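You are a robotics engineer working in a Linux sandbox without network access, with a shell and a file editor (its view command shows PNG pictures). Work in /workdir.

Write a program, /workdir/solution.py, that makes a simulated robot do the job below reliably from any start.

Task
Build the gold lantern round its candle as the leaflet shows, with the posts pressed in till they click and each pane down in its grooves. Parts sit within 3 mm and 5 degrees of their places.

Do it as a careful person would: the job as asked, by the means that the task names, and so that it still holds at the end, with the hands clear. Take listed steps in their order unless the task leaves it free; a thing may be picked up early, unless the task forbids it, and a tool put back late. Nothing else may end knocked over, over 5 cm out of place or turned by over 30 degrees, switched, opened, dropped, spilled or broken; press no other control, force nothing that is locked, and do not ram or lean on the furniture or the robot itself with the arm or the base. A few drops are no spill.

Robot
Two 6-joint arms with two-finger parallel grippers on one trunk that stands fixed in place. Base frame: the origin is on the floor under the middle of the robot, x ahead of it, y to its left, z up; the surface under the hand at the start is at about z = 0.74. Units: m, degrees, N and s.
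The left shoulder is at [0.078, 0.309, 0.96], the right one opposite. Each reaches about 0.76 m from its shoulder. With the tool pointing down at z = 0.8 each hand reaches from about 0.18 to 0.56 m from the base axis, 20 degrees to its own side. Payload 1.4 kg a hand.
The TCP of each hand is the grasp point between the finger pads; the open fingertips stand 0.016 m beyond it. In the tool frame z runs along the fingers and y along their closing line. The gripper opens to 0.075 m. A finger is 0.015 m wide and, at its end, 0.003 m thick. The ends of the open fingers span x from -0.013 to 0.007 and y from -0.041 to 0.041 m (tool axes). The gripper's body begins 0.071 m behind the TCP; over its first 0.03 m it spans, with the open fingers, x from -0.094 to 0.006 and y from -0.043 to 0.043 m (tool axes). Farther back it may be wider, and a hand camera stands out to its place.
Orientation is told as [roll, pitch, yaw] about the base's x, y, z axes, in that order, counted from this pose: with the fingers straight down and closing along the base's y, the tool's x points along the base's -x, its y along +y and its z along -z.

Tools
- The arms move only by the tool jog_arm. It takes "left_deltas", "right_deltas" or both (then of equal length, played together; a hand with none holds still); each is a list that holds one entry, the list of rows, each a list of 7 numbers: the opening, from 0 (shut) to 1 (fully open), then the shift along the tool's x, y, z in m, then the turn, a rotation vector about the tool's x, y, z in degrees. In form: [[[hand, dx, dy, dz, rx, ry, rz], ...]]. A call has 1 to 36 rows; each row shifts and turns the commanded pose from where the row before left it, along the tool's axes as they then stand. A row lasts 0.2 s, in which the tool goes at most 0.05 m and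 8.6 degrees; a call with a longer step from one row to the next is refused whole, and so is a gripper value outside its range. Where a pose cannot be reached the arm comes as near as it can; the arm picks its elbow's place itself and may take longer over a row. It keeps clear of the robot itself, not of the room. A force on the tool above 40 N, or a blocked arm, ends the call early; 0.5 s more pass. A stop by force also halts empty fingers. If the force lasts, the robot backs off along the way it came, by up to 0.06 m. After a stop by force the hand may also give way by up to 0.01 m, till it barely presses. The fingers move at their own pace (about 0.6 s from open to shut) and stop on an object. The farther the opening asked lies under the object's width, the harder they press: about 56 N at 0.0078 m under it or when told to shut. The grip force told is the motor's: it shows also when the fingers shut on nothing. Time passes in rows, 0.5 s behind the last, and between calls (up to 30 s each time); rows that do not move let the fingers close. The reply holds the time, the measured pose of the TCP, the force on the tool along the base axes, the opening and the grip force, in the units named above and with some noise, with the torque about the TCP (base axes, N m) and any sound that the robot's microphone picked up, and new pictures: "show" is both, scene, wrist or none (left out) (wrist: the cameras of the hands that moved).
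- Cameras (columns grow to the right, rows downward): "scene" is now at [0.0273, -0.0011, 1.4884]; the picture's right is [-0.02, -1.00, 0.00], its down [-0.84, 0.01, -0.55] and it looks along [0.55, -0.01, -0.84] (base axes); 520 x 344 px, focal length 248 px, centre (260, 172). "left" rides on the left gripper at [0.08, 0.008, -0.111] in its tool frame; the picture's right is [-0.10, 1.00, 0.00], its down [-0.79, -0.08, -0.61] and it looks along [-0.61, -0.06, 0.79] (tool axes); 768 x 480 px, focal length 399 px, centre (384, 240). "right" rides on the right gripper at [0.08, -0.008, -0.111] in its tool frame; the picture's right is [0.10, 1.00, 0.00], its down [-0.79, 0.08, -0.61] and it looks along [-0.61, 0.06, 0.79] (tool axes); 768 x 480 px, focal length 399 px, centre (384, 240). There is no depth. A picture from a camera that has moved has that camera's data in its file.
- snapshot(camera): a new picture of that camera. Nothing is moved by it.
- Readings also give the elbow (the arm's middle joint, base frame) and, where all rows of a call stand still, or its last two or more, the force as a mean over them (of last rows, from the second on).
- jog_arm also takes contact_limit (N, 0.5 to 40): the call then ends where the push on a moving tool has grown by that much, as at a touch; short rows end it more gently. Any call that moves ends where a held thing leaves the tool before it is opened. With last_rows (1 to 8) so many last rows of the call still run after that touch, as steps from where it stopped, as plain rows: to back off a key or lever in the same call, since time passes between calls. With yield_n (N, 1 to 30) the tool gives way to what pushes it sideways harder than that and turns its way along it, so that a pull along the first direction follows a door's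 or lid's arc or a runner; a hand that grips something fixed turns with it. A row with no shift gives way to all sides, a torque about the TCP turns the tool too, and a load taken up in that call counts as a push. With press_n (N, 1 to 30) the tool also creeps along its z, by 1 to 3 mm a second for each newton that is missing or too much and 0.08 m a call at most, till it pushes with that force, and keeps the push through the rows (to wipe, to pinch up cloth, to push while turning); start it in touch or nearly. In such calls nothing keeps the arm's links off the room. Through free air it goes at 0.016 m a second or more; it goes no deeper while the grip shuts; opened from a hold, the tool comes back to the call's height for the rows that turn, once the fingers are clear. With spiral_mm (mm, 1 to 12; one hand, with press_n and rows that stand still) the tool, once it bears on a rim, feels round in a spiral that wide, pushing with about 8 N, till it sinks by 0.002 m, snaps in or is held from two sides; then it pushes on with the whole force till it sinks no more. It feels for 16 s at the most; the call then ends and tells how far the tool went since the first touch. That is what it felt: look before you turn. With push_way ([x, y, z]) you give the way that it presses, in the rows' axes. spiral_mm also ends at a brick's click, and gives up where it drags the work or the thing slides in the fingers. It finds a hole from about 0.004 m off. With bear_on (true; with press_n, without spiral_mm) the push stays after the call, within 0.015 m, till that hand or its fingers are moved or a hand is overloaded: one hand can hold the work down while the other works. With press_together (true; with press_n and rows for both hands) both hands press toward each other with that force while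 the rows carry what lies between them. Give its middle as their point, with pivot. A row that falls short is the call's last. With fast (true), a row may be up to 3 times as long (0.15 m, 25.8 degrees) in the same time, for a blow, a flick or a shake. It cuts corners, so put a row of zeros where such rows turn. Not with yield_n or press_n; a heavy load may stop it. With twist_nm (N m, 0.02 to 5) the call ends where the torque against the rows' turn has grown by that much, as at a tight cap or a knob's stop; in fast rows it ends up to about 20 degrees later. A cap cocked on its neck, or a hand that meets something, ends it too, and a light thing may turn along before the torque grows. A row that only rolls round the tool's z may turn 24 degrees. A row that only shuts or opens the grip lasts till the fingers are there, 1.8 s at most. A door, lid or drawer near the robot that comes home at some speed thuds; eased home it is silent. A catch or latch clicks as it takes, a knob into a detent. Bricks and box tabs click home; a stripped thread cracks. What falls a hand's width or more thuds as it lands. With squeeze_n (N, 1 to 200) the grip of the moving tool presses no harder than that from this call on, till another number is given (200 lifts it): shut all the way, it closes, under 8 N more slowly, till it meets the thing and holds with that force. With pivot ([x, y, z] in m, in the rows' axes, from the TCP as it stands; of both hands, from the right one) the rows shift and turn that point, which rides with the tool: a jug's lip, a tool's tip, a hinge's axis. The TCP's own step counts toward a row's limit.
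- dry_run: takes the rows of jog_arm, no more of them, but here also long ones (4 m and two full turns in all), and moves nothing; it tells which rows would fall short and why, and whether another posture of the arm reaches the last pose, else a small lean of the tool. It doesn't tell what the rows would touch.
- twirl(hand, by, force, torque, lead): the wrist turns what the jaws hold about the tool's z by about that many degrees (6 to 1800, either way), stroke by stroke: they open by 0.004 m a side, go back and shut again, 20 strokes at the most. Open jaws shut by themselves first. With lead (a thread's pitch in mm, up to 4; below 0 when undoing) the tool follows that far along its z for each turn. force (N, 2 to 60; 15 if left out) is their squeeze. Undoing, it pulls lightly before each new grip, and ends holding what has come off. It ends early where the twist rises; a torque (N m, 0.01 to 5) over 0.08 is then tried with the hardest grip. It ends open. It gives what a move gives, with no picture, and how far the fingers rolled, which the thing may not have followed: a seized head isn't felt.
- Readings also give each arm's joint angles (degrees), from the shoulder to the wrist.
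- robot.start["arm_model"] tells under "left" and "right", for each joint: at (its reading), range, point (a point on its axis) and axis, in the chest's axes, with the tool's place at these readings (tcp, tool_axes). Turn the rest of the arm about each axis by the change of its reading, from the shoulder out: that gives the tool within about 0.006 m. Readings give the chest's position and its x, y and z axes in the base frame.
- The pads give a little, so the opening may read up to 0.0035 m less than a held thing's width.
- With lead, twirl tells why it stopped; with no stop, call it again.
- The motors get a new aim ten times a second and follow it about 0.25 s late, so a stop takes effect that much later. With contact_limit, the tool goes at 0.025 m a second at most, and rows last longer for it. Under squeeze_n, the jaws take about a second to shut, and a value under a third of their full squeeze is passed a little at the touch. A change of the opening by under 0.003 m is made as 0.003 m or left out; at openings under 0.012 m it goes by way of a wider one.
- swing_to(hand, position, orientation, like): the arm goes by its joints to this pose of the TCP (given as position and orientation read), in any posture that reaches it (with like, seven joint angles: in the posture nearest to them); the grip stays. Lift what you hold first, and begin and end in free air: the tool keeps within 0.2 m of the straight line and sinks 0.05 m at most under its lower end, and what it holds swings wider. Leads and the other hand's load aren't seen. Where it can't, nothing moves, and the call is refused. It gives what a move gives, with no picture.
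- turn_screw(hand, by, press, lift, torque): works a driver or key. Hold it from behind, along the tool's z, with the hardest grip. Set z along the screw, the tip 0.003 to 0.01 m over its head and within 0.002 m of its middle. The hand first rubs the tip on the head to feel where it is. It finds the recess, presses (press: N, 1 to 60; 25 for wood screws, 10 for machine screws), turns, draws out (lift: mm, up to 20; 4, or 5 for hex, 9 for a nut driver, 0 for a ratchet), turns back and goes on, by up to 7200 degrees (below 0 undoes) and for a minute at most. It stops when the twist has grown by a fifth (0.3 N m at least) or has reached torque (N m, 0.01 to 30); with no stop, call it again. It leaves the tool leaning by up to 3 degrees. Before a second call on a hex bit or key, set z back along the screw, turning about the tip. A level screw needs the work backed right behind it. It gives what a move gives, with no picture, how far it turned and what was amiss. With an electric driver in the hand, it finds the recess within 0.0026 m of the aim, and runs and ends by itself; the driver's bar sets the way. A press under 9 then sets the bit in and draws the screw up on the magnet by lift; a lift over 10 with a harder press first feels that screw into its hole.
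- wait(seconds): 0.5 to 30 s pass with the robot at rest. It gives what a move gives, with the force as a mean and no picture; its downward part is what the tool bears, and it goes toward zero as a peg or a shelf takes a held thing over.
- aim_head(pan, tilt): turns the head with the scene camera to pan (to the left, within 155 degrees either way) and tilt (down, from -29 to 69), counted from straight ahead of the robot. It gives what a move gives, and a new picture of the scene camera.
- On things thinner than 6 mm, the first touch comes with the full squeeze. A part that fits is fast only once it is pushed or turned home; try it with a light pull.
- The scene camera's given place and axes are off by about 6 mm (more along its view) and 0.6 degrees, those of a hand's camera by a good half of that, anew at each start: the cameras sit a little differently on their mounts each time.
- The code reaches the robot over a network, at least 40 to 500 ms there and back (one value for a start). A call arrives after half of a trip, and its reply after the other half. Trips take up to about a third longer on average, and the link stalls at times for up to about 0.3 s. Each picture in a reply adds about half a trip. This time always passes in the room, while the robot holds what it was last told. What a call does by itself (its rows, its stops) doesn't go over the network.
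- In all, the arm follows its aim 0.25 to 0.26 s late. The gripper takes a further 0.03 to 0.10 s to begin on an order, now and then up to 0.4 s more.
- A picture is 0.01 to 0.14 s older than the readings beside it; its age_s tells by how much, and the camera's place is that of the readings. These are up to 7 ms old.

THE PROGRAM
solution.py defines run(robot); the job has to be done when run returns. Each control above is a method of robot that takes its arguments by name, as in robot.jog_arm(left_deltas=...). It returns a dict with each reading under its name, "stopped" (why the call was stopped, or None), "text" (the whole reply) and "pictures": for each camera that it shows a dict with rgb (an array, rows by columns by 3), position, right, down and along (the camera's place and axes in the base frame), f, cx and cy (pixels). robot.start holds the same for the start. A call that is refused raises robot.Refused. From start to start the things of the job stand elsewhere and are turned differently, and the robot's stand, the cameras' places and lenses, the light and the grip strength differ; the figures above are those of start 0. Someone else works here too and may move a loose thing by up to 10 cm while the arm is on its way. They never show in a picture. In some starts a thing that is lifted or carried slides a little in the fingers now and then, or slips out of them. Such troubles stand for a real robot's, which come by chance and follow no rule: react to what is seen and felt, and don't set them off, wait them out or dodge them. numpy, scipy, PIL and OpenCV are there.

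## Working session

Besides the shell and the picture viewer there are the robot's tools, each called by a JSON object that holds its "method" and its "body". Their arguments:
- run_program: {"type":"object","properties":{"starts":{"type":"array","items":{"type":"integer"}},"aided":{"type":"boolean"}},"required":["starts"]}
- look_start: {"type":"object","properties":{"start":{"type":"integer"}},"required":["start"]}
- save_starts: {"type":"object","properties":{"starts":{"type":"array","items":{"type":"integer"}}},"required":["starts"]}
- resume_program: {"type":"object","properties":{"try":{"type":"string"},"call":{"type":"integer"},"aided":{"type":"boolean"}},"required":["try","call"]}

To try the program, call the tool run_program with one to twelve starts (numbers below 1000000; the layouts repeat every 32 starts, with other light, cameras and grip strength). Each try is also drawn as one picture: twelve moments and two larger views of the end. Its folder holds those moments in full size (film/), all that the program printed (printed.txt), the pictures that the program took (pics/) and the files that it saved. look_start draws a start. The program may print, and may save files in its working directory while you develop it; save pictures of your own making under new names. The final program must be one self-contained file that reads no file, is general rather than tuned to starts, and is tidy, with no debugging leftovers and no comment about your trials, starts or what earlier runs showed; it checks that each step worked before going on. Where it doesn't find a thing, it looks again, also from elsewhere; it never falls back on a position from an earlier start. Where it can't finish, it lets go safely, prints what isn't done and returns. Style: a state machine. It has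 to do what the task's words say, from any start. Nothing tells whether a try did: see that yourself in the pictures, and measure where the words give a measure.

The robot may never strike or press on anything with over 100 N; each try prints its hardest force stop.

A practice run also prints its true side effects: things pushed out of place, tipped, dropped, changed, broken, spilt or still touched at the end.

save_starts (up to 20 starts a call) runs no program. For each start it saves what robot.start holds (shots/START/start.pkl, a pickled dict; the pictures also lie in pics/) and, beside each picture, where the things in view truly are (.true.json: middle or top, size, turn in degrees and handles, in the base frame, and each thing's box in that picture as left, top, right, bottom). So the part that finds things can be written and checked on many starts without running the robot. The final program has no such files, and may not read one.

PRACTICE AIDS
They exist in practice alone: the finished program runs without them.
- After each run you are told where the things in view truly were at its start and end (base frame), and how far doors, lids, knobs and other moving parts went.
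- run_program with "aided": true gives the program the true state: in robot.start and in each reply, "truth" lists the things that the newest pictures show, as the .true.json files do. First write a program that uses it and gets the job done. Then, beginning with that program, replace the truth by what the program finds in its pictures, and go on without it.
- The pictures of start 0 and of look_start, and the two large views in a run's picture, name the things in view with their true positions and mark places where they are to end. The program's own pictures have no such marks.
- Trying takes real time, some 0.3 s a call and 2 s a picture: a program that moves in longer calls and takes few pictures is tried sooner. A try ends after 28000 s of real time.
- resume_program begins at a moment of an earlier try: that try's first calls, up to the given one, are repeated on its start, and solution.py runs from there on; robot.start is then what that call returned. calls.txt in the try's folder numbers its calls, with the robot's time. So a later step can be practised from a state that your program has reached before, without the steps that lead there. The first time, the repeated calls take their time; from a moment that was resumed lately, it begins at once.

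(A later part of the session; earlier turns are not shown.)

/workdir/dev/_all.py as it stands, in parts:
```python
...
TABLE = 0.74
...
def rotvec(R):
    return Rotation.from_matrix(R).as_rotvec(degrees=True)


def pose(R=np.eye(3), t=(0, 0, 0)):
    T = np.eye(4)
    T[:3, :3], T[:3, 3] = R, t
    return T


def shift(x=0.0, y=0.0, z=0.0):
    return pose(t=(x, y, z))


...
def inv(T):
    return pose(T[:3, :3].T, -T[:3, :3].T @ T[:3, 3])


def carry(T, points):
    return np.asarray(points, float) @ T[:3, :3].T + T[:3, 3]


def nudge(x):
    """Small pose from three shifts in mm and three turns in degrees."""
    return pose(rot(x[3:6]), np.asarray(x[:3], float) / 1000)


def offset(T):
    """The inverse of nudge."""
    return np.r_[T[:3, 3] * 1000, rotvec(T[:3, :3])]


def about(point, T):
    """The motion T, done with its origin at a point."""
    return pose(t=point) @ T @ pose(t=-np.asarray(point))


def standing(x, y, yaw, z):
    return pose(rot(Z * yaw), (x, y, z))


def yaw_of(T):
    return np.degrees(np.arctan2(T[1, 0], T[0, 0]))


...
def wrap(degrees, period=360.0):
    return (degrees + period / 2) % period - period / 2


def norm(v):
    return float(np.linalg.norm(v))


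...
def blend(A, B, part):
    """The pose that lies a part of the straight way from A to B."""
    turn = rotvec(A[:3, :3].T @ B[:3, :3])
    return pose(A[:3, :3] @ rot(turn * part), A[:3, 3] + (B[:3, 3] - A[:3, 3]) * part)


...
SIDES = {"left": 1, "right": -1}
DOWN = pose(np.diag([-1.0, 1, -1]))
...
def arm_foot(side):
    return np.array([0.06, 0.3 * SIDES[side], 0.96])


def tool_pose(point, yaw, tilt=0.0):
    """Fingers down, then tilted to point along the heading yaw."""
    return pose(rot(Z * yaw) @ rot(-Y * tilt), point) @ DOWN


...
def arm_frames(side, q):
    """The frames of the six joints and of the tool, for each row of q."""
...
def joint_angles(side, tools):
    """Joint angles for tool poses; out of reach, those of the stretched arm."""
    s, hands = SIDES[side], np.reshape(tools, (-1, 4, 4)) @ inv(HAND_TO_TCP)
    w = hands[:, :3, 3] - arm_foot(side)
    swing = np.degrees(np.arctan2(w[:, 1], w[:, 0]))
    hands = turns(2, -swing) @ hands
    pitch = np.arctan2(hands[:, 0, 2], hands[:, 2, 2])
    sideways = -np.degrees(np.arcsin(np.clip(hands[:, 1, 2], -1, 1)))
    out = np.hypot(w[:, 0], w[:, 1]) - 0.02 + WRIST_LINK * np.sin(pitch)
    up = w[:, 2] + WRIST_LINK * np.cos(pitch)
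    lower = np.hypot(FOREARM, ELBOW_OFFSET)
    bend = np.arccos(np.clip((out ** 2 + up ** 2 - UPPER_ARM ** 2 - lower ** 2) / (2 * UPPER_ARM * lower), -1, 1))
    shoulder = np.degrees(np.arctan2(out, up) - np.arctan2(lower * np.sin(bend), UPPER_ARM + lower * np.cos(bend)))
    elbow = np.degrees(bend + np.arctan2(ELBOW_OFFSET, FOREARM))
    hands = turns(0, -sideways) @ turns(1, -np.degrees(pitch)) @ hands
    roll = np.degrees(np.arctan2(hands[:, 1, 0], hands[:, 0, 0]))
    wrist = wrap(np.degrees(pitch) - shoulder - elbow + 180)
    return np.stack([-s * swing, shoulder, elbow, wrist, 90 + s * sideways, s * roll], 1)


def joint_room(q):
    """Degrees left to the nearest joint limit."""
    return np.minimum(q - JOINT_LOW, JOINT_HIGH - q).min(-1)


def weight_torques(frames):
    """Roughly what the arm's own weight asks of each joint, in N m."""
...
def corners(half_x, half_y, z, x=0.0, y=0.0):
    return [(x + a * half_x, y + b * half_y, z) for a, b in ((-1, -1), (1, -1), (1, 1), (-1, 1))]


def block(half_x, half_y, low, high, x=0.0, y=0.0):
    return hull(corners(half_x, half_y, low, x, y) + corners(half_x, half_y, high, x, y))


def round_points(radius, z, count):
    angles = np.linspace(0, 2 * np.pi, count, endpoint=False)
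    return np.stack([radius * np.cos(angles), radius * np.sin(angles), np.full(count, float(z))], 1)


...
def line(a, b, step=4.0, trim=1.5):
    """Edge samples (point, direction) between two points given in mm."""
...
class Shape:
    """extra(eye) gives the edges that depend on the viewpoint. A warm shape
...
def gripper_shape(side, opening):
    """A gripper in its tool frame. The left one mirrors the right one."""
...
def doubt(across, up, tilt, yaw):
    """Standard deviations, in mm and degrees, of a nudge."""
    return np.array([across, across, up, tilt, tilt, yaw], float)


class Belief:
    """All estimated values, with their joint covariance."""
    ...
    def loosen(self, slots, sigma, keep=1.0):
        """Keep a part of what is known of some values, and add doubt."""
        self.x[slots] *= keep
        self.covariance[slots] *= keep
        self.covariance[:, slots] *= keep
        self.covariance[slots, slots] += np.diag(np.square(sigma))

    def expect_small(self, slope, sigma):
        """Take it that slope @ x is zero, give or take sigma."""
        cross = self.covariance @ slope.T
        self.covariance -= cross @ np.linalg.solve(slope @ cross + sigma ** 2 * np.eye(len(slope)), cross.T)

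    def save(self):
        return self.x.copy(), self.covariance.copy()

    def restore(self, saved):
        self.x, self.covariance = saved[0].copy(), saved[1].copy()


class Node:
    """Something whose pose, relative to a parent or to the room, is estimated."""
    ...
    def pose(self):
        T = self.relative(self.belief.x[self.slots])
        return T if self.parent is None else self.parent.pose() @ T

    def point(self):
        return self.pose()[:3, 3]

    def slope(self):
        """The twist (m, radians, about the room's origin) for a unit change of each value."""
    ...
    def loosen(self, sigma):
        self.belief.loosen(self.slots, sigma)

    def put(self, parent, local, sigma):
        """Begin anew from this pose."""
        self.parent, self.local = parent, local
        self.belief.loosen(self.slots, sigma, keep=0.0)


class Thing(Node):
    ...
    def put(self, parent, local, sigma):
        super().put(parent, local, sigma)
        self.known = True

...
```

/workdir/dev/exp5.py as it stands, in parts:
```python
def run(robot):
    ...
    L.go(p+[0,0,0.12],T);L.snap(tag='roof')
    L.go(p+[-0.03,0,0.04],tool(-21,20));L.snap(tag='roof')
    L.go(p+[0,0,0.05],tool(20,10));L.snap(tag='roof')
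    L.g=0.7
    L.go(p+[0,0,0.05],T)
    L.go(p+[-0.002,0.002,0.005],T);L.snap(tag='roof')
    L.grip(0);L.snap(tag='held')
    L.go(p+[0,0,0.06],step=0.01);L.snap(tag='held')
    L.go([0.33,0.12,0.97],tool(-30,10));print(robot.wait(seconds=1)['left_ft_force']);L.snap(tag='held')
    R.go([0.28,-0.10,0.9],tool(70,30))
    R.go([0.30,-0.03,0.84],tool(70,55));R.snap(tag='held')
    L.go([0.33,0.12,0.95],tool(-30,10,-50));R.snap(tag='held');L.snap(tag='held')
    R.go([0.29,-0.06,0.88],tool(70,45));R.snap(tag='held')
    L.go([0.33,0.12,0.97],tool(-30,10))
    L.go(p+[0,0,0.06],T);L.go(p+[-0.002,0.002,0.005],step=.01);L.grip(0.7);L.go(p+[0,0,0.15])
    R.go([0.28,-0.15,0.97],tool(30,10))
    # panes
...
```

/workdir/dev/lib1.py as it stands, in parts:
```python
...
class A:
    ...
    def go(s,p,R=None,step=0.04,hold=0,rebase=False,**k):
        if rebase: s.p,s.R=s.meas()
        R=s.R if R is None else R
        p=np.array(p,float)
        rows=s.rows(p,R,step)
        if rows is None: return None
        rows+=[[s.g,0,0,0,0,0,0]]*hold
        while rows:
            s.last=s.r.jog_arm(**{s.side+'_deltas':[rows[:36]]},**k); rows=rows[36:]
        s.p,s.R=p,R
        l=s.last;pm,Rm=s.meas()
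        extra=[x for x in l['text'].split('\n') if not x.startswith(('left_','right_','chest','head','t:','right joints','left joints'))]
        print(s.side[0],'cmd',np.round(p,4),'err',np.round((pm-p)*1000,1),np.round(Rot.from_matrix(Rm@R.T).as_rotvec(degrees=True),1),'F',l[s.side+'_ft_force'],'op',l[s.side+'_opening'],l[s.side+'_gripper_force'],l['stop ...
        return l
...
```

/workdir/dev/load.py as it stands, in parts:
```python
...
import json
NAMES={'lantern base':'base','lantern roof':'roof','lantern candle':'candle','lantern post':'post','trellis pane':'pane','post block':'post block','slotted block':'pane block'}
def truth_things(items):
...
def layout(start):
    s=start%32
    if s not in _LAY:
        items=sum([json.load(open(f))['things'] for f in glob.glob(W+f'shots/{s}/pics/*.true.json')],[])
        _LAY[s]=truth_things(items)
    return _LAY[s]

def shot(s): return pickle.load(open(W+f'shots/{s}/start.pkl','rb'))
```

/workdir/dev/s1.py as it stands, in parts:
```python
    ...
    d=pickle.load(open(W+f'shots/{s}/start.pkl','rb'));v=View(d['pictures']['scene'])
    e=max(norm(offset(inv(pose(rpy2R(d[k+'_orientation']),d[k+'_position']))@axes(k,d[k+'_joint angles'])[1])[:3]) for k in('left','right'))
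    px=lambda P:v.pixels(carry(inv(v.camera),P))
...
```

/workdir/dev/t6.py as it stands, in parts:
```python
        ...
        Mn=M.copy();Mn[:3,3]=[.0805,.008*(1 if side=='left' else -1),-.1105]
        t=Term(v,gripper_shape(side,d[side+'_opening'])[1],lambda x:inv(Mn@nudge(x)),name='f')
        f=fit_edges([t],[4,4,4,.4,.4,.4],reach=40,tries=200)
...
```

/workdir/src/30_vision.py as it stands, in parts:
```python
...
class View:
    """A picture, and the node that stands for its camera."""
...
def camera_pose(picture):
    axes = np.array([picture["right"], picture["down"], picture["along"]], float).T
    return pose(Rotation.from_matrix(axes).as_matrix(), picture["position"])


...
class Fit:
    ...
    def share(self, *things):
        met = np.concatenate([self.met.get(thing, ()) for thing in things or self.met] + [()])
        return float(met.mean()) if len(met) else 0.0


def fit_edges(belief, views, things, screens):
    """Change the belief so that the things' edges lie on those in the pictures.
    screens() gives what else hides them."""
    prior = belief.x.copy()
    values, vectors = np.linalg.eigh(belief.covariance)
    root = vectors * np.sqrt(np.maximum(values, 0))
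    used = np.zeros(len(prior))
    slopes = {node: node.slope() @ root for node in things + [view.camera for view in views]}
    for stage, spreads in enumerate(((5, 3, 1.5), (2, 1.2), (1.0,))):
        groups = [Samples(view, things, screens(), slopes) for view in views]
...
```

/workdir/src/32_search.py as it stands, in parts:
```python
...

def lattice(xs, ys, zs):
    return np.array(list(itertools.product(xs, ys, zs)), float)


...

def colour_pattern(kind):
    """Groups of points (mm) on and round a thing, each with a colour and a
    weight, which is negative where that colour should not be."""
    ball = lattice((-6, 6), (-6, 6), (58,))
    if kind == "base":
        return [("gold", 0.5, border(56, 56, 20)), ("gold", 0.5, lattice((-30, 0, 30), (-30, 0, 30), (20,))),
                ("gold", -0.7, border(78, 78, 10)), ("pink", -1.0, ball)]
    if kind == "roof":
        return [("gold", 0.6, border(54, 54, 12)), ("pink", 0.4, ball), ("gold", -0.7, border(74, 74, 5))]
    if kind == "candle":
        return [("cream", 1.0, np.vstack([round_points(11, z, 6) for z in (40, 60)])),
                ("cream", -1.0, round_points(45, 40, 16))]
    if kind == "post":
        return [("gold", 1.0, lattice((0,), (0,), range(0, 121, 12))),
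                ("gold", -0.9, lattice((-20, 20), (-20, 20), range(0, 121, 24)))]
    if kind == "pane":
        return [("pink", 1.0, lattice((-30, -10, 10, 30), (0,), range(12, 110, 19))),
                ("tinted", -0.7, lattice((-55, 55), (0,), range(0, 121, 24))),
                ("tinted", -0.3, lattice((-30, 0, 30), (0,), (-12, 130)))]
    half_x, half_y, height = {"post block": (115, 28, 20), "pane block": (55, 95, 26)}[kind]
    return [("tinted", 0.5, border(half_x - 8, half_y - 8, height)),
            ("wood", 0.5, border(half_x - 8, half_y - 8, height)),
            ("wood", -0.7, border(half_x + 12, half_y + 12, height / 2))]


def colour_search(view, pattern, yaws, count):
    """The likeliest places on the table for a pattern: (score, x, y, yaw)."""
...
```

```bash
cd /workdir; cat > src/26_bulk.py <<'E'
# --------------------------------------------------------------------------
# Bulk, for keeping clear: boxes for what stands, balls for what moves
# --------------------------------------------------------------------------
def lattice(xs, ys, zs):
    return np.array(list(itertools.product(xs, ys, zs)), float)


def border(half_x, half_y, z, step):
    points = corners(half_x, half_y, z)
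    return np.vstack([line(a, b, step, 0)[:-1, :3] for a, b in zip(points, points[1:] + points[:1])]) * 1000


def balls(*groups):
    """Rows of centre and radius in m, from groups of (points, radius) in mm."""
    return np.vstack([np.c_[np.reshape(points, (-1, 3)), np.full(np.size(points) // 3, r)] for points, r in groups]) / 1000


# Half length, half width, bottom, top and corner radius, in mm.
BOXES = {"base": [(68, 68, 0, 5, 0), (65, 65, 5, 20, 0), (25, 25, 20, 29, 25)],
         "candle": [(20, 20, 0, 62, 20), (4, 4, 62, 80, 4)],
         "post": [(9, 9, -13, 120, 0)],
         "pane": [(42.5, 2, 0, 117, 0)],
         "roof": [(63.5, 63.5, 0, 12, 0), (48, 48, 12, 22, 0), (28, 28, 22, 31, 0), (16, 16, 31, 41, 0),
                  (13, 13, 41, 72, 13)],
         "post block": [(115, 28, 0, 20, 0)],
         "pane block": [(55, 95, 0, 26, 0)],
         "platform": [(160, 440, 0, 45, 0)]}
BALLS = {"base": balls((border(58, 58, 10, 17), 10)),
         "candle": balls((lattice([0], [0], (20, 45, 60)), 20), (round_points(16, 4, 8), 4)),
         "post": balls((lattice([0], [0], range(8, 115, 15)), 12), ((0, 0, -6), 7)),
         "pane": balls((border(40, 56, 0, 12)[:, [0, 2, 1]] + [0, 0, 58.5], 2.5),
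                       (lattice((-20, 0, 20), [0], (20, 45, 70)), 2.5)),
         "roof": balls((border(57, 57, 6, 15), 6), (lattice((-30, 0, 30), (-30, 0, 30), [12]), 12)),
         "post block": balls((border(105, 18, 10, 18), 10)),
         "pane block": balls((border(42, 82, 13, 20), 13))}
PLATFORM = shift(z=0.85)
PLATFORM_SHAPE = Shape([block(160, 440, 0, 45)])
HAND_BALLS = balls((lattice((-79, -56, -33, -9), (-30, 0, 30), [-86]), 19), (lattice([-44], [0], (-120, -160)), 36),
                   ((84, 0, -122), 30), ((45, 0, -128), 20), ((12, 0, -122), 20))
FINGER_BALLS = balls(([(5.2, 1.4, 14), (-3.4, 1.4, 14)], 1.6), (lattice((4.5, -3, -11), [2.2], [5]), 2.4),
                     (lattice((3.8, -7, -18), [3], [-4]), 3.2), (lattice((3, -10, -24), [4], [-13]), 4.2),
                     (lattice((0, -16, -33), [7], [-25]), 7), (lattice((-3, -22, -42), [11], [-40]), 10),
                     (lattice((-6, -28, -50), [14], [-56]), 13))
LIMB_BALLS = {1: balls((lattice([0], [0], (70, 135, 200)), 42)),
              2: balls(((0, 0, 0), 55), (lattice([-60], [0], (45, 95, 145, 195, 245)), 38)),
              3: balls(((0, 0, -65), 42))}
LIMB_SHAPES = {1: Shape([block(40, 40, 0, 290)]), 2: Shape([block(36, 36, -10, 275, x=-55)]),
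               3: Shape([block(40, 36, -105, 30)]),
               6: Shape([block(34, 34, -195, -101, x=-44), block(50, 24, -145, -113, x=58)])}


def moved_balls(T, rows):
    """Balls carried by one pose or by many."""
    centres = rows[:, :3] @ np.swapaxes(T[..., :3, :3], -1, -2) + T[..., None, :3, 3]
    return np.concatenate([centres, np.broadcast_to(rows[:, 3:], centres.shape[:-1] + (1,))], -1)


def arm_balls(frames, opening, load=()):
    """The balls of an arm in many postures; load is given in the tool's frame."""
    finger = FINGER_BALLS + [0, opening / 2, 0, 0]
    hand = np.vstack([HAND_BALLS, finger, finger * [1, -1, 1, 1], *load])
    return np.concatenate([moved_balls(frames[:, link], rows) for link, rows in [*LIMB_BALLS.items(), (6, hand)]], 1)


class Obstacles:
    """The table, the robot's platform, things given as (kind, pose), and balls."""

    def __init__(self, things, other_balls=np.zeros((0, 4))):
        self.things, self.balls = [("platform", PLATFORM)] + list(things), other_balls

    def gaps(self, rows):
        """The least gap for each set of balls."""
        centres, radii = rows[..., :3], rows[..., 3]
        gaps = centres[..., 2] - TABLE
        for kind, T in self.things:
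            local = (centres - T[:3, 3]) @ T[:3, :3] * 1000
            for half_x, half_y, low, high, radius in BOXES[kind]:
                x, y = np.abs(local[..., 0]) - half_x + radius, np.abs(local[..., 1]) - half_y + radius
                flat = np.hypot(np.maximum(x, 0), np.maximum(y, 0)) + np.minimum(np.maximum(x, y), 0) - radius
                up = np.abs(local[..., 2] - (low + high) / 2) - (high - low) / 2
                gap = np.hypot(np.maximum(flat, 0), np.maximum(up, 0)) + np.minimum(np.maximum(flat, up), 0)
                gaps = np.minimum(gaps, gap / 1000)
        for ball in self.balls:
            gaps = np.minimum(gaps, np.sqrt(((centres - ball[:3]) ** 2).sum(-1)) - ball[3])
        return (gaps - radii).min(-1)


E
python3 - <<'E'
s=open('/workdir/src/32_search.py').read()
i=s.index('def lattice');j=s.index('def colour_pattern')
s=s[:i]+s[j:]
import re
s=s.replace('border(56, 56, 20)','border(56, 56, 20, 28)').replace('border(78, 78, 10)','border(78, 78, 10, 30)').replace('border(54, 54, 12)','border(54, 54, 12, 27)').replace('border(74, 74, 5)','border(74, 74, 5, 30)')
s=s.replace('height))','height, 25))').replace('height / 2))','height / 2, 25))')
open('/workdir/src/32_search.py','w').write(s)
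E
cat > src/40_arm.py <<'E'
# --------------------------------------------------------------------------
# An arm: where it truly is, and how to move it
# --------------------------------------------------------------------------
FULL_OPENING = 0.075
SAG = np.array([0, 0.07, 0.03, 0.6, 0.6, 0])
PLAY = doubt(0.9, 0.9, 0.3, 0.3)


class Trouble(Exception):
    """A step did not work out."""


def distance(A, B):
    """How far apart poses are, a turn counting as it would at 0.2 m."""
    cosine = ((A[..., :3, :3] * B[..., :3, :3]).sum((-1, -2)) - 1) / 2
    return np.linalg.norm(A[..., :3, 3] - B[..., :3, 3], axis=-1) + 0.2 * np.arccos(np.clip(cosine, -1, 1))


class Arm(Node):
    """The estimated values are the joints' offsets and sag, the shift and lean
    of the arm's foot, and some play at the tool that changes as the arm moves."""

    def __init__(self, robot, belief, side):
        super().__init__(belief, np.r_[1.2, 1.2, 1.2, 2.5, 2.5, 2.5, 0, 0.07, 0.1, 0.4, 0.6, 0, 8, 8, 8, 1, 1, 0, PLAY])
        self.robot, self.side = robot, side
        self.play = slice(self.slots.stop - 6, self.slots.stop)
        self.hear(robot.start)
        self.aim, self.asked_opening = self.read, min(self.opening, FULL_OPENING)
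        twist = self.slope()
        belief.expect_small((twist[:3] + np.cross(twist[3:].T, self.point()).T) * 1000, 6.0)
        picture = robot.start["pictures"][side]
        self.told_mount = inv(self.read) @ camera_pose(picture)
        self.camera = Node(belief, np.zeros(6), self.true_mount(picture))
        self.camera.parent = self

    def true_mount(self, picture):
        """The camera's place on the hand, from where it sees the fingers."""
        belief = Belief()
        nominal = pose(self.told_mount[:3, :3], (0.0805, 0.008 * SIDES[self.side], -0.1105))
        camera = Node(belief, doubt(4, 4, 0.3, 0.3), nominal)
        fingers = Thing(belief, "fingers", gripper_shape(self.side, self.opening)[1])
        fit = fit_edges(belief, [View(picture, camera)], [fingers], list)
        return camera.pose() if fit.share() > 0.6 else nominal

    def hear(self, reply):
        R = Rotation.from_euler("xyz", reply[self.side + "_orientation"], degrees=True).as_matrix()
        self.read = pose(R, reply[self.side + "_position"]) @ DOWN
        self.opening, self.squeeze = reply[self.side + "_opening"], reply[self.side + "_gripper_force"]
        self.force = np.array(reply[self.side + "_ft_force"])

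    def view(self):
        picture = self.robot.snapshot(camera=self.side)["pictures"][self.side]
        self.read = camera_pose(picture) @ inv(self.told_mount)
        self.belief.loosen(self.play, PLAY * 0.2)
        return View(picture, self.camera)

    def joints(self):
        return joint_angles(self.side, self.read)[0]

    def frames(self, q, x=None):
        """The true frames for joint readings."""
        x = self.belief.x[self.slots] if x is None else x
        bent = q + x[:6] + (SAG + x[6:12]) * weight_torques(arm_frames(self.side, q))
        frames = about(arm_foot(self.side), nudge(x[12:18])) @ arm_frames(self.side, bent)
        frames[:, 6] = frames[:, 6] @ nudge(x[18:])
        return frames

    def relative(self, x):
        key = self.read.tobytes() + x.tobytes()
        if getattr(self, "key", None) != key:
            self.key, self.tool = key, self.frames(self.joints(), x)[0, 6]
        return self.tool

    def joints_for(self, goals):
        """The joint readings at which the tool is truly at these poses."""
        q = joint_angles(self.side, goals)
        for _ in range(3):
            q = joint_angles(self.side, arm_frames(self.side, q)[:, 6] @ np.linalg.inv(self.frames(q)[:, 6]) @ goals)
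        return q

    def send(self, aims, **options):
        """Command these poses, one a row. Gives the last reply."""
        before = self.joints()
        for first in range(0, len(aims), 36):
            rows = []
            for aim in aims[first:first + 36]:
                step = offset(inv(self.aim) @ aim) * np.repeat([0.001, 1], 3)
                rows.append([self.asked_opening / FULL_OPENING] + step.tolist())
                self.aim = aim
            reply = self.robot.jog_arm(**{self.side + "_deltas": [rows]}, **options)
            self.hear(reply)
            cut_short = reply["stopped"] or "out of reach" in reply["text"]
            if cut_short or "press_n" in options:
                self.aim = self.read
                break
        keep = 0.95 * np.exp(-norm(self.joints() - before) / 40)
        self.belief.loosen(self.play, PLAY * np.sqrt(1 - keep ** 2), keep)
        return reply

    def move(self, goal, step=0.015, rest=0, **options):
        """Go straight to a true pose, keeping the lead that the command has on the arm."""
        now, lead = self.pose(), self.aim @ inv(self.read)
        count = int(distance(now, goal) / step) + 1
        q = self.joints_for(np.array([blend(now, goal, (k + 1) / count) for k in range(count)]))
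        if joint_room(q[-1]) < -5:
            raise Trouble(f"the {self.side} arm cannot reach there")
        aims = [pose(lead[:3, :3] @ T[:3, :3], T[:3, 3] + self.aim[:3, 3] - self.read[:3, 3])
                for T in arm_frames(self.side, q)[:, 6]]
        return self.send(aims + aims[-1:] * rest, **options)

    def grip(self, opening, **options):
        self.asked_opening = min(opening, FULL_OPENING)
        return self.send([self.aim] * 2, **options)


E
cat > src/44_route.py <<'E'
# --------------------------------------------------------------------------
# Routes through free air
# --------------------------------------------------------------------------
def find_route(arm, goal, obstacles, opening, load, margin, random):
    """Joint readings, closely spaced, that lead from the arm's posture to the
    goal with a margin to everything, and the gap at each. None if there is none."""
    ends = np.array([arm.joints(), goal])
    frames = arm.frames(ends)
    end_balls, end_tools = arm_balls(frames, opening, load), frames[:, 6]
    end_gaps = obstacles.gaps(end_balls) - 0.001
    extent = (np.abs(end_balls[..., :2]) + end_balls[..., 3:]).max((0, 1))
    bounds = np.maximum(extent + 0.015, (0.53, 0.56))

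    def check(q):
        frames = arm.frames(q)
        rows = arm_balls(frames, opening, load)
        gaps = obstacles.gaps(rows)
        needed = np.minimum(margin, (end_gaps + 0.2 * distance(frames[:, 6, None], end_tools)).min(1))
        within = (np.abs(rows[..., :2]) + rows[..., 3:] < bounds).all((1, 2))
        return gaps, (gaps >= needed) & within

    def stretch(a, b):
        return np.linspace(a, b, int(np.abs(b - a) @ [0.6, 0.6, 0.5, 0.4, 0.4, 0.2] / 0.45) + 2)[1:]

    nodes = ends
    for count in (0, 80, 240):
        part = random.choice([0, 0.1, 0.5, 0.9, 1], (count, 1))
        extra = ends[0] + (ends[1] - ends[0]) * part
        extra += random.normal(size=(count, 6)) * [10, 22, 22, 25, 12, 12] * random.uniform(0.2, 1.2, (count, 1))
        extra = extra[joint_room(extra) > 3]
        nodes = np.vstack([nodes, extra[check(extra)[1]]]) if len(extra) else nodes
        tools = arm.frames(nodes)[:, 6]
        costs, tried = distance(tools[:, None], tools) + 0.03, {}
        for _ in range(150):
            lengths, before = dijkstra(costs, indices=0, return_predecessors=True)
            if lengths[1] > 5:
                break
            order = [1]
            while order[0]:
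                order.insert(0, before[order[0]])
            legs = list(zip(order, order[1:]))
            for a, b in legs:
                if (a, b) not in tried:
                    q = stretch(nodes[a], nodes[b])
                    tried[a, b] = (q, *check(q))
                if not tried[a, b][2].all():
                    costs[a, b] = costs[b, a] = 9
                    break
            else:
                return [tried[leg][:2] for leg in legs]
    return None


def paced(side, start, legs):
    """Poses to command, one a row: slower at corners and where the gap is small."""
    aims = [start]
    for q, gaps in legs:
        tools = arm_frames(side, q)[:, 6]
        left = np.minimum(distance(tools, aims[-1]), distance(tools, tools[-1]))
        steps = np.clip(np.minimum(gaps, 0.012 + 0.7 * left), 0.008, 0.04)
        for k, T in enumerate(tools):
            ahead = tools[min(k + 1, len(tools) - 1)]
            turn = norm(rotvec(aims[-1][:3, :3].T @ ahead[:3, :3]))
            if k == len(tools) - 1 or distance(aims[-1], ahead) > steps[k] or turn > 8:
                aims.append(T)
    return aims[1:]


E
cat > src/48_bench.py <<'E'
# --------------------------------------------------------------------------
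# The bench: all things, and keeping track of them
# --------------------------------------------------------------------------
POST_HOLES = [shift(x, 0, 0.02) for x in (-0.09, -0.03, 0.03, 0.09)]
PANE_SLOTS = [shift(0, y, 0.006) for y in (-0.075, -0.025, 0.025, 0.075)]
PERIODS = {"base": 90, "roof": 90, "candle": 1, "post block": 180, "pane block": 180}


class Bench:
    def __init__(self, robot):
        self.robot, self.belief, self.random = robot, Belief(), np.random.default_rng(1)
        self.left, self.right = self.arms = [Arm(robot, self.belief, side) for side in SIDES]
        self.head = Node(self.belief, [3.5, 3.5, 7, 0.5, 0.5, 0.5])
        kinds = ["base", "roof", "post block", "pane block", "candle"] + ["post"] * 4 + ["pane"] * 4
        self.things = [Thing(self.belief, kind) for kind in kinds]
        self.base, self.roof, self.post_block, self.pane_block, self.candle = self.things[:5]
        self.posts, self.panes = self.things[5:9], self.things[9:]
        for post, hole in zip(self.posts, POST_HOLES):
            post.put(self.post_block, hole, doubt(0.3, 0.2, 0.4, 0.8))
        for pane, slot in zip(self.panes, PANE_SLOTS):
            pane.put(self.pane_block, slot, [0.7, 0.4, 0.2, 0.6, 0.2, 0.4])

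    def other(self, arm):
        return self.right if arm is self.left else self.left

    def placed(self):
        return [thing for thing in self.things if thing.placed()]

    def family(self, head):
        """A thing or an arm's load, with all that rides on it."""
        members = [head] if isinstance(head, Thing) else []
        for thing in self.things:
            if thing.parent is head and thing.known:
                members += self.family(thing)
        return members

    def load(self, arm):
        return [moved_balls(inv(arm.pose()) @ thing.pose(), BALLS[thing.kind]) for thing in self.family(arm)]

    def obstacles(self, arm, without=(), other_arm=True):
        things = [(thing.kind, thing.pose()) for thing in self.placed()
                  if thing not in without and thing not in self.family(arm)]
        if not other_arm:
            return Obstacles(things)
        other = self.other(arm)
        rows = arm_balls(other.frames(other.joints()), other.opening)[0]
        return Obstacles(things, rows[(rows[:, 3] > 0.0095) | (rows[:, 3] < 0.002)] + [0, 0, 0, 0.004])

    def screens(self):
        screens = [(PLATFORM_SHAPE, PLATFORM, 0.005)]
        for arm in self.arms:
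            frames = arm.frames(arm.joints())[0]
            screens.append((gripper_shape(arm.side, arm.opening)[0], frames[6], 0.001))
            screens += [(shape, frames[link], 0.0) for link, shape in LIMB_SHAPES.items()]
        return screens

    def scene_view(self):
        picture = self.robot.snapshot(camera="scene")["pictures"]["scene"]
        self.head.local = camera_pose(picture)
        return View(picture, self.head, noise=2.0)

    def fit(self, views, things=None):
        return fit_edges(self.belief, views, self.placed() if things is None else things, self.screens)

    def travel(self, arm, goal):
        """Take the tool to a true pose by a route that keeps clear of everything."""
        q = arm.joints_for(goal)[0]
        opening = arm.opening if self.family(arm) else max(arm.opening, arm.asked_opening)
        for margin in (0.025, 0.014, 0.007):
            legs = find_route(arm, q, self.obstacles(arm), opening, self.load(arm), margin, self.random)
            if legs:
                break
        else:
            raise Trouble(f"the {arm.side} arm has no free way")
        reply = arm.send(paced(arm.side, arm.aim, legs))
        if reply["stopped"] or distance(arm.pose(), goal) > 0.03:
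            raise Trouble(f"the {arm.side} arm did not get there: {reply['stopped']}")

    def park(self, arm):
        s = SIDES[arm.side]
        goal = tool_pose((0.27, 0.40 * s, 1.03), 15 * s, 20)
        if distance(arm.pose(), goal) > 0.03:
            self.travel(arm, goal)

    def pattern(self, thing):
        riders = [rider for rider in self.family(thing)[1:] if rider.kind in ("post", "pane")]
        own = 0.5 if riders else 1.0
        groups = [(colour, weight * own, points) for colour, weight, points in colour_pattern(thing.kind)]
        for rider in riders:
            colour, weight, points = colour_pattern(rider.kind)[0]
            groups.append((colour, weight * 0.5 / len(riders), carry(rider.local, points / 1000) * 1000))
        return groups

    def search(self, thing, view):
        """Look for a thing all over the table. Tells whether it was found."""
        thing.known = False
        taken, saved, trials = Obstacles([(t.kind, t.pose()) for t in self.placed()]), self.belief.save(), []
        for score, x, y, yaw in colour_search(view, self.pattern(thing), np.arange(0, PERIODS[thing.kind], 6), 6):
            T = standing(x, y, yaw, TABLE)
            if score < 0.45 or taken.gaps(moved_balls(shift(z=0.01) @ T, BALLS[thing.kind])) < -0.012:
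                continue
            thing.put(None, T, doubt(6, 0.1, 0.05, 4))
            fit = self.fit([view])
            trials.append((score + fit.share(*self.family(thing)), score, T, self.belief.save()))
            self.belief.restore(saved)
        thing.known = False
        print(thing.kind, [np.round([t[1], t[0] - t[1]], 2) for t in trials])
        if trials:
            merit, _, thing.local, state = max(trials, key=lambda trial: trial[0])
            thing.known = merit > 1.2
            if thing.known:
                self.belief.restore(state)
        return thing.known


E
cat > dev/s3.py <<'E'
from load import *
class Fake:
    def __init__(s,d): s.start=d
    def snapshot(s,camera): return s.start
for s in map(int,sys.argv[1:]):
    t=time.time();B=Bench(Fake(shot(s)));v=B.scene_view();tr=dict(layout(s));print('start',s,round(time.time()-t,1))
    for th in B.things[:5]: B.search(th,v)
    print([ (th.kind,np.round((th.point()-tr[th.kind][:3,3])[:2]*1000,1),round(wrap(yaw_of(th.pose())-yaw_of(tr[th.kind]),PERIODS[th.kind]),1)) for th in B.things[:5] if th.known and th.kind in tr],round(time.time()-t,1))
    f=B.fit([a.view() for a in B.arms]);print({th.kind:(f.count(th),round(f.share(th),2)) for th in B.things if f.count(th)},round(time.time()-t,1))
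    print([ (th.kind,np.round((th.point()-tr[th.kind][:3,3])[:2]*1000,1),round(wrap(yaw_of(th.pose())-yaw_of(tr[th.kind]),PERIODS[th.kind]),1)) for th in B.things[:5] if th.known and th.kind in tr],round(time.time()-t,1))
E
cd dev; python3 s3.py 1 17 13 24 2>&1 | sed 's/array//g; s/np.float64//g'
```

```text
start 1 0.1
base [([1.  , 0.74]), ([0.73, 0.35]), ([0.7 , 0.61]), ([0.6, 0.4]), ([0.52, 0.27]), ([0.5 , 0.25])]
roof [([0.93, 0.85]), ([0.5 , 0.73]), ([0.48, 0.61])]
post block [([0.88, 0.79]), ([0.65, 0.57]), ([0.64, 0.65]), ([0.58, 0.19]), ([0.56, 0.19]), ([0.55, 0.08])]
pane block [([0.88, 0.9 ]), ([0.73, 0.67]), ([0.65, 0.73]), ([0.63, 0.64]), ([0.6 , 0.67]), ([0.6 , 0.68])]
candle [([0.91, 1.  ]), ([0.71, 0.6 ]), ([0.69, 0.62]), ([0.64, 0.52]), ([0.64, 0.11]), ([0.55, 0.47])]
[('base', ([-12.4,   7.8]), (0.6)), ('roof', ([-11. ,  10.7]), (0.2)), ('pane block', ([-11.3,   7.9]), (0.3)), ('candle', ([-10.3,   7.7]), (0.0))] 2.6
{'base': (194, 0.83), 'roof': (159, 0.7), 'post block': (41, 0.98), 'candle': (26, 1.0), 'post': (30, 0.9)} 2.8
[('base', ([-10.4,   6.6]), (0.2)), ('roof', ([-8.3,  8.7]), (0.9)), ('pane block', ([-10.1,   7.3]), (0.2)), ('candle', ([-10.2,   5.4]), (-0.1))] 2.8
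start 17 0.1
base [([1. , 0.9]), ([0.75, 0.41]), ([0.61, 0.34]), ([0.55, 0.29]), ([0.52, 0.22]), ([0.52, 0.29])]
roof [([0.9 , 0.94])]
post block [([0.9 , 0.81]), ([0.68, 0.68]), ([0.65, 0.57]), ([0.53, 0.12]), ([0.52, 0.15]), ([0.49, 0.26])]
pane block [([0.86, 0.84]), ([0.73, 0.6 ]), ([0.6 , 0.61]), ([0.55, 0.53]), ([0.48, 0.59]), ([0.45, 0.47])]
candle [([0.93, 1.  ]), ([0.92, 0.24]), ([0.7 , 0.39]), ([0.67, 0.37]), ([0.59, 0.52]), ([0.56, 0.62])]
[('base', ([-11.6,  -0.9]), (-0.3)), ('roof', ([-6.6,  0.7]), (-0.8)), ('post block', ([-7. , -2.7]), (-1.1)), ('pane block', ([-15.6,  -2.1]), (-0.7)), ('candle', ([-6.3, -1.4]), (0.0))] 3.2
{'base': (191, 0.87), 'roof': (211, 0.86), 'post block': (55, 1.0), 'pane block': (88, 1.0), 'candle': (60, 0.92), 'post': (70, 1.0), 'pane': (115, 0.79)} 3.5
[('base', ([-7.7,  0.7]), (-0.0)), ('roof', ([-5.7,  1.6]), (-0.3)), ('post block', ([-5.9, -0.4]), (-0.8)), ('pane block', ([-9.6, -0.1]), (-0.4)), ('candle', ([-6.1,  2.6]), (0.5))] 3.5
start 13 0.1
base [([1. , 0.9]), ([0.78, 0.4 ]), ([0.64, 0.6 ]), ([0.59, 0.6 ]), ([0.52, 0.36]), ([0.5 , 0.25])]
roof [([0.99, 0.92])]
post block [([0.89, 0.8 ]), ([0.68, 0.56]), ([0.67, 0.51]), ([0.54, 0.17])]
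pane block [([0.66, 0.84]), ([0.47, 0.57])]
candle [([0.95, 1.  ]), ([0.79, 0.56]), ([0.73, 0.64]), ([0.7 , 0.54]), ([0.67, 0.45]), ([0.66, 0.58])]
[('base', ([-4. ,  4.4]), (0.4)), ('roof', ([-6.5,  4.4]), (0.6)), ('post block', ([-7.5,  6.2]), (0.3)), ('pane block', ([-1.3,  6.3]), (0.7)), ('candle', ([-2.2,  6. ]), (0.0))] 2.8
{'base': (223, 0.84), 'pane block': (74, 1.0), 'candle': (31, 1.0), 'pane': (86, 0.91)} 3.0
[('base', ([-2.6,  4.9]), (0.4)), ('roof', ([-5.7,  4.7]), (0.7)), ('post block', ([-7.1,  7.1]), (0.5)), ('pane block', ([1.5, 6.3]), (0.4)), ('candle', ([-1.6,  7.5]), (0.1))] 3.0
start 24 0.1
base [([0.99, 0.96]), ([0.78, 0.43]), ([0.67, 0.66]), ([0.61, 0.34]), ([0.55, 0.41]), ([0.54, 0.29])]
roof [([0.98, 0.88])]
post block [([0.9 , 0.77]), ([0.68, 0.57]), ([0.67, 0.51]), ([0.52, 0.1 ])]
pane block [([0.86, 0.91]), ([0.71, 0.63]), ([0.65, 0.67]), ([0.48, 0.48]), ([0.46, 0.52])]
candle [([0.89, 1.  ]), ([0.73, 0.36]), ([0.67, 0.43]), ([0.65, 0.36]), ([0.63, 0.7 ]), ([0.59, 0.23])]
[('base', ([-4.7, -5.3]), (0.9)), ('roof', ([-4.5, -3.3]), (-0.4)), ('post block', ([-5.4, -4. ]), (0.4)), ('pane block', ([-3.2, -6. ]), (-0.0)), ('candle', ([-3.3, -7. ]), (0.0))] 3.0
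{'base': (254, 0.78), 'roof': (164, 0.54), 'post block': (49, 0.8), 'pane block': (92, 0.99), 'candle': (66, 1.0), 'post': (97, 0.59), 'pane': (96, 0.47)} 3.2
[('base', ([-4.6, -4.2]), (0.6)), ('roof', ([-4.1, -3.1]), (-0.6)), ('post block', ([-5.6, -3.9]), (0.5)), ('pane block', ([-2.6, -5.4]), (-0.2)), ('candle', ([-2.9, -4.6]), (0.0))] 3.2
```

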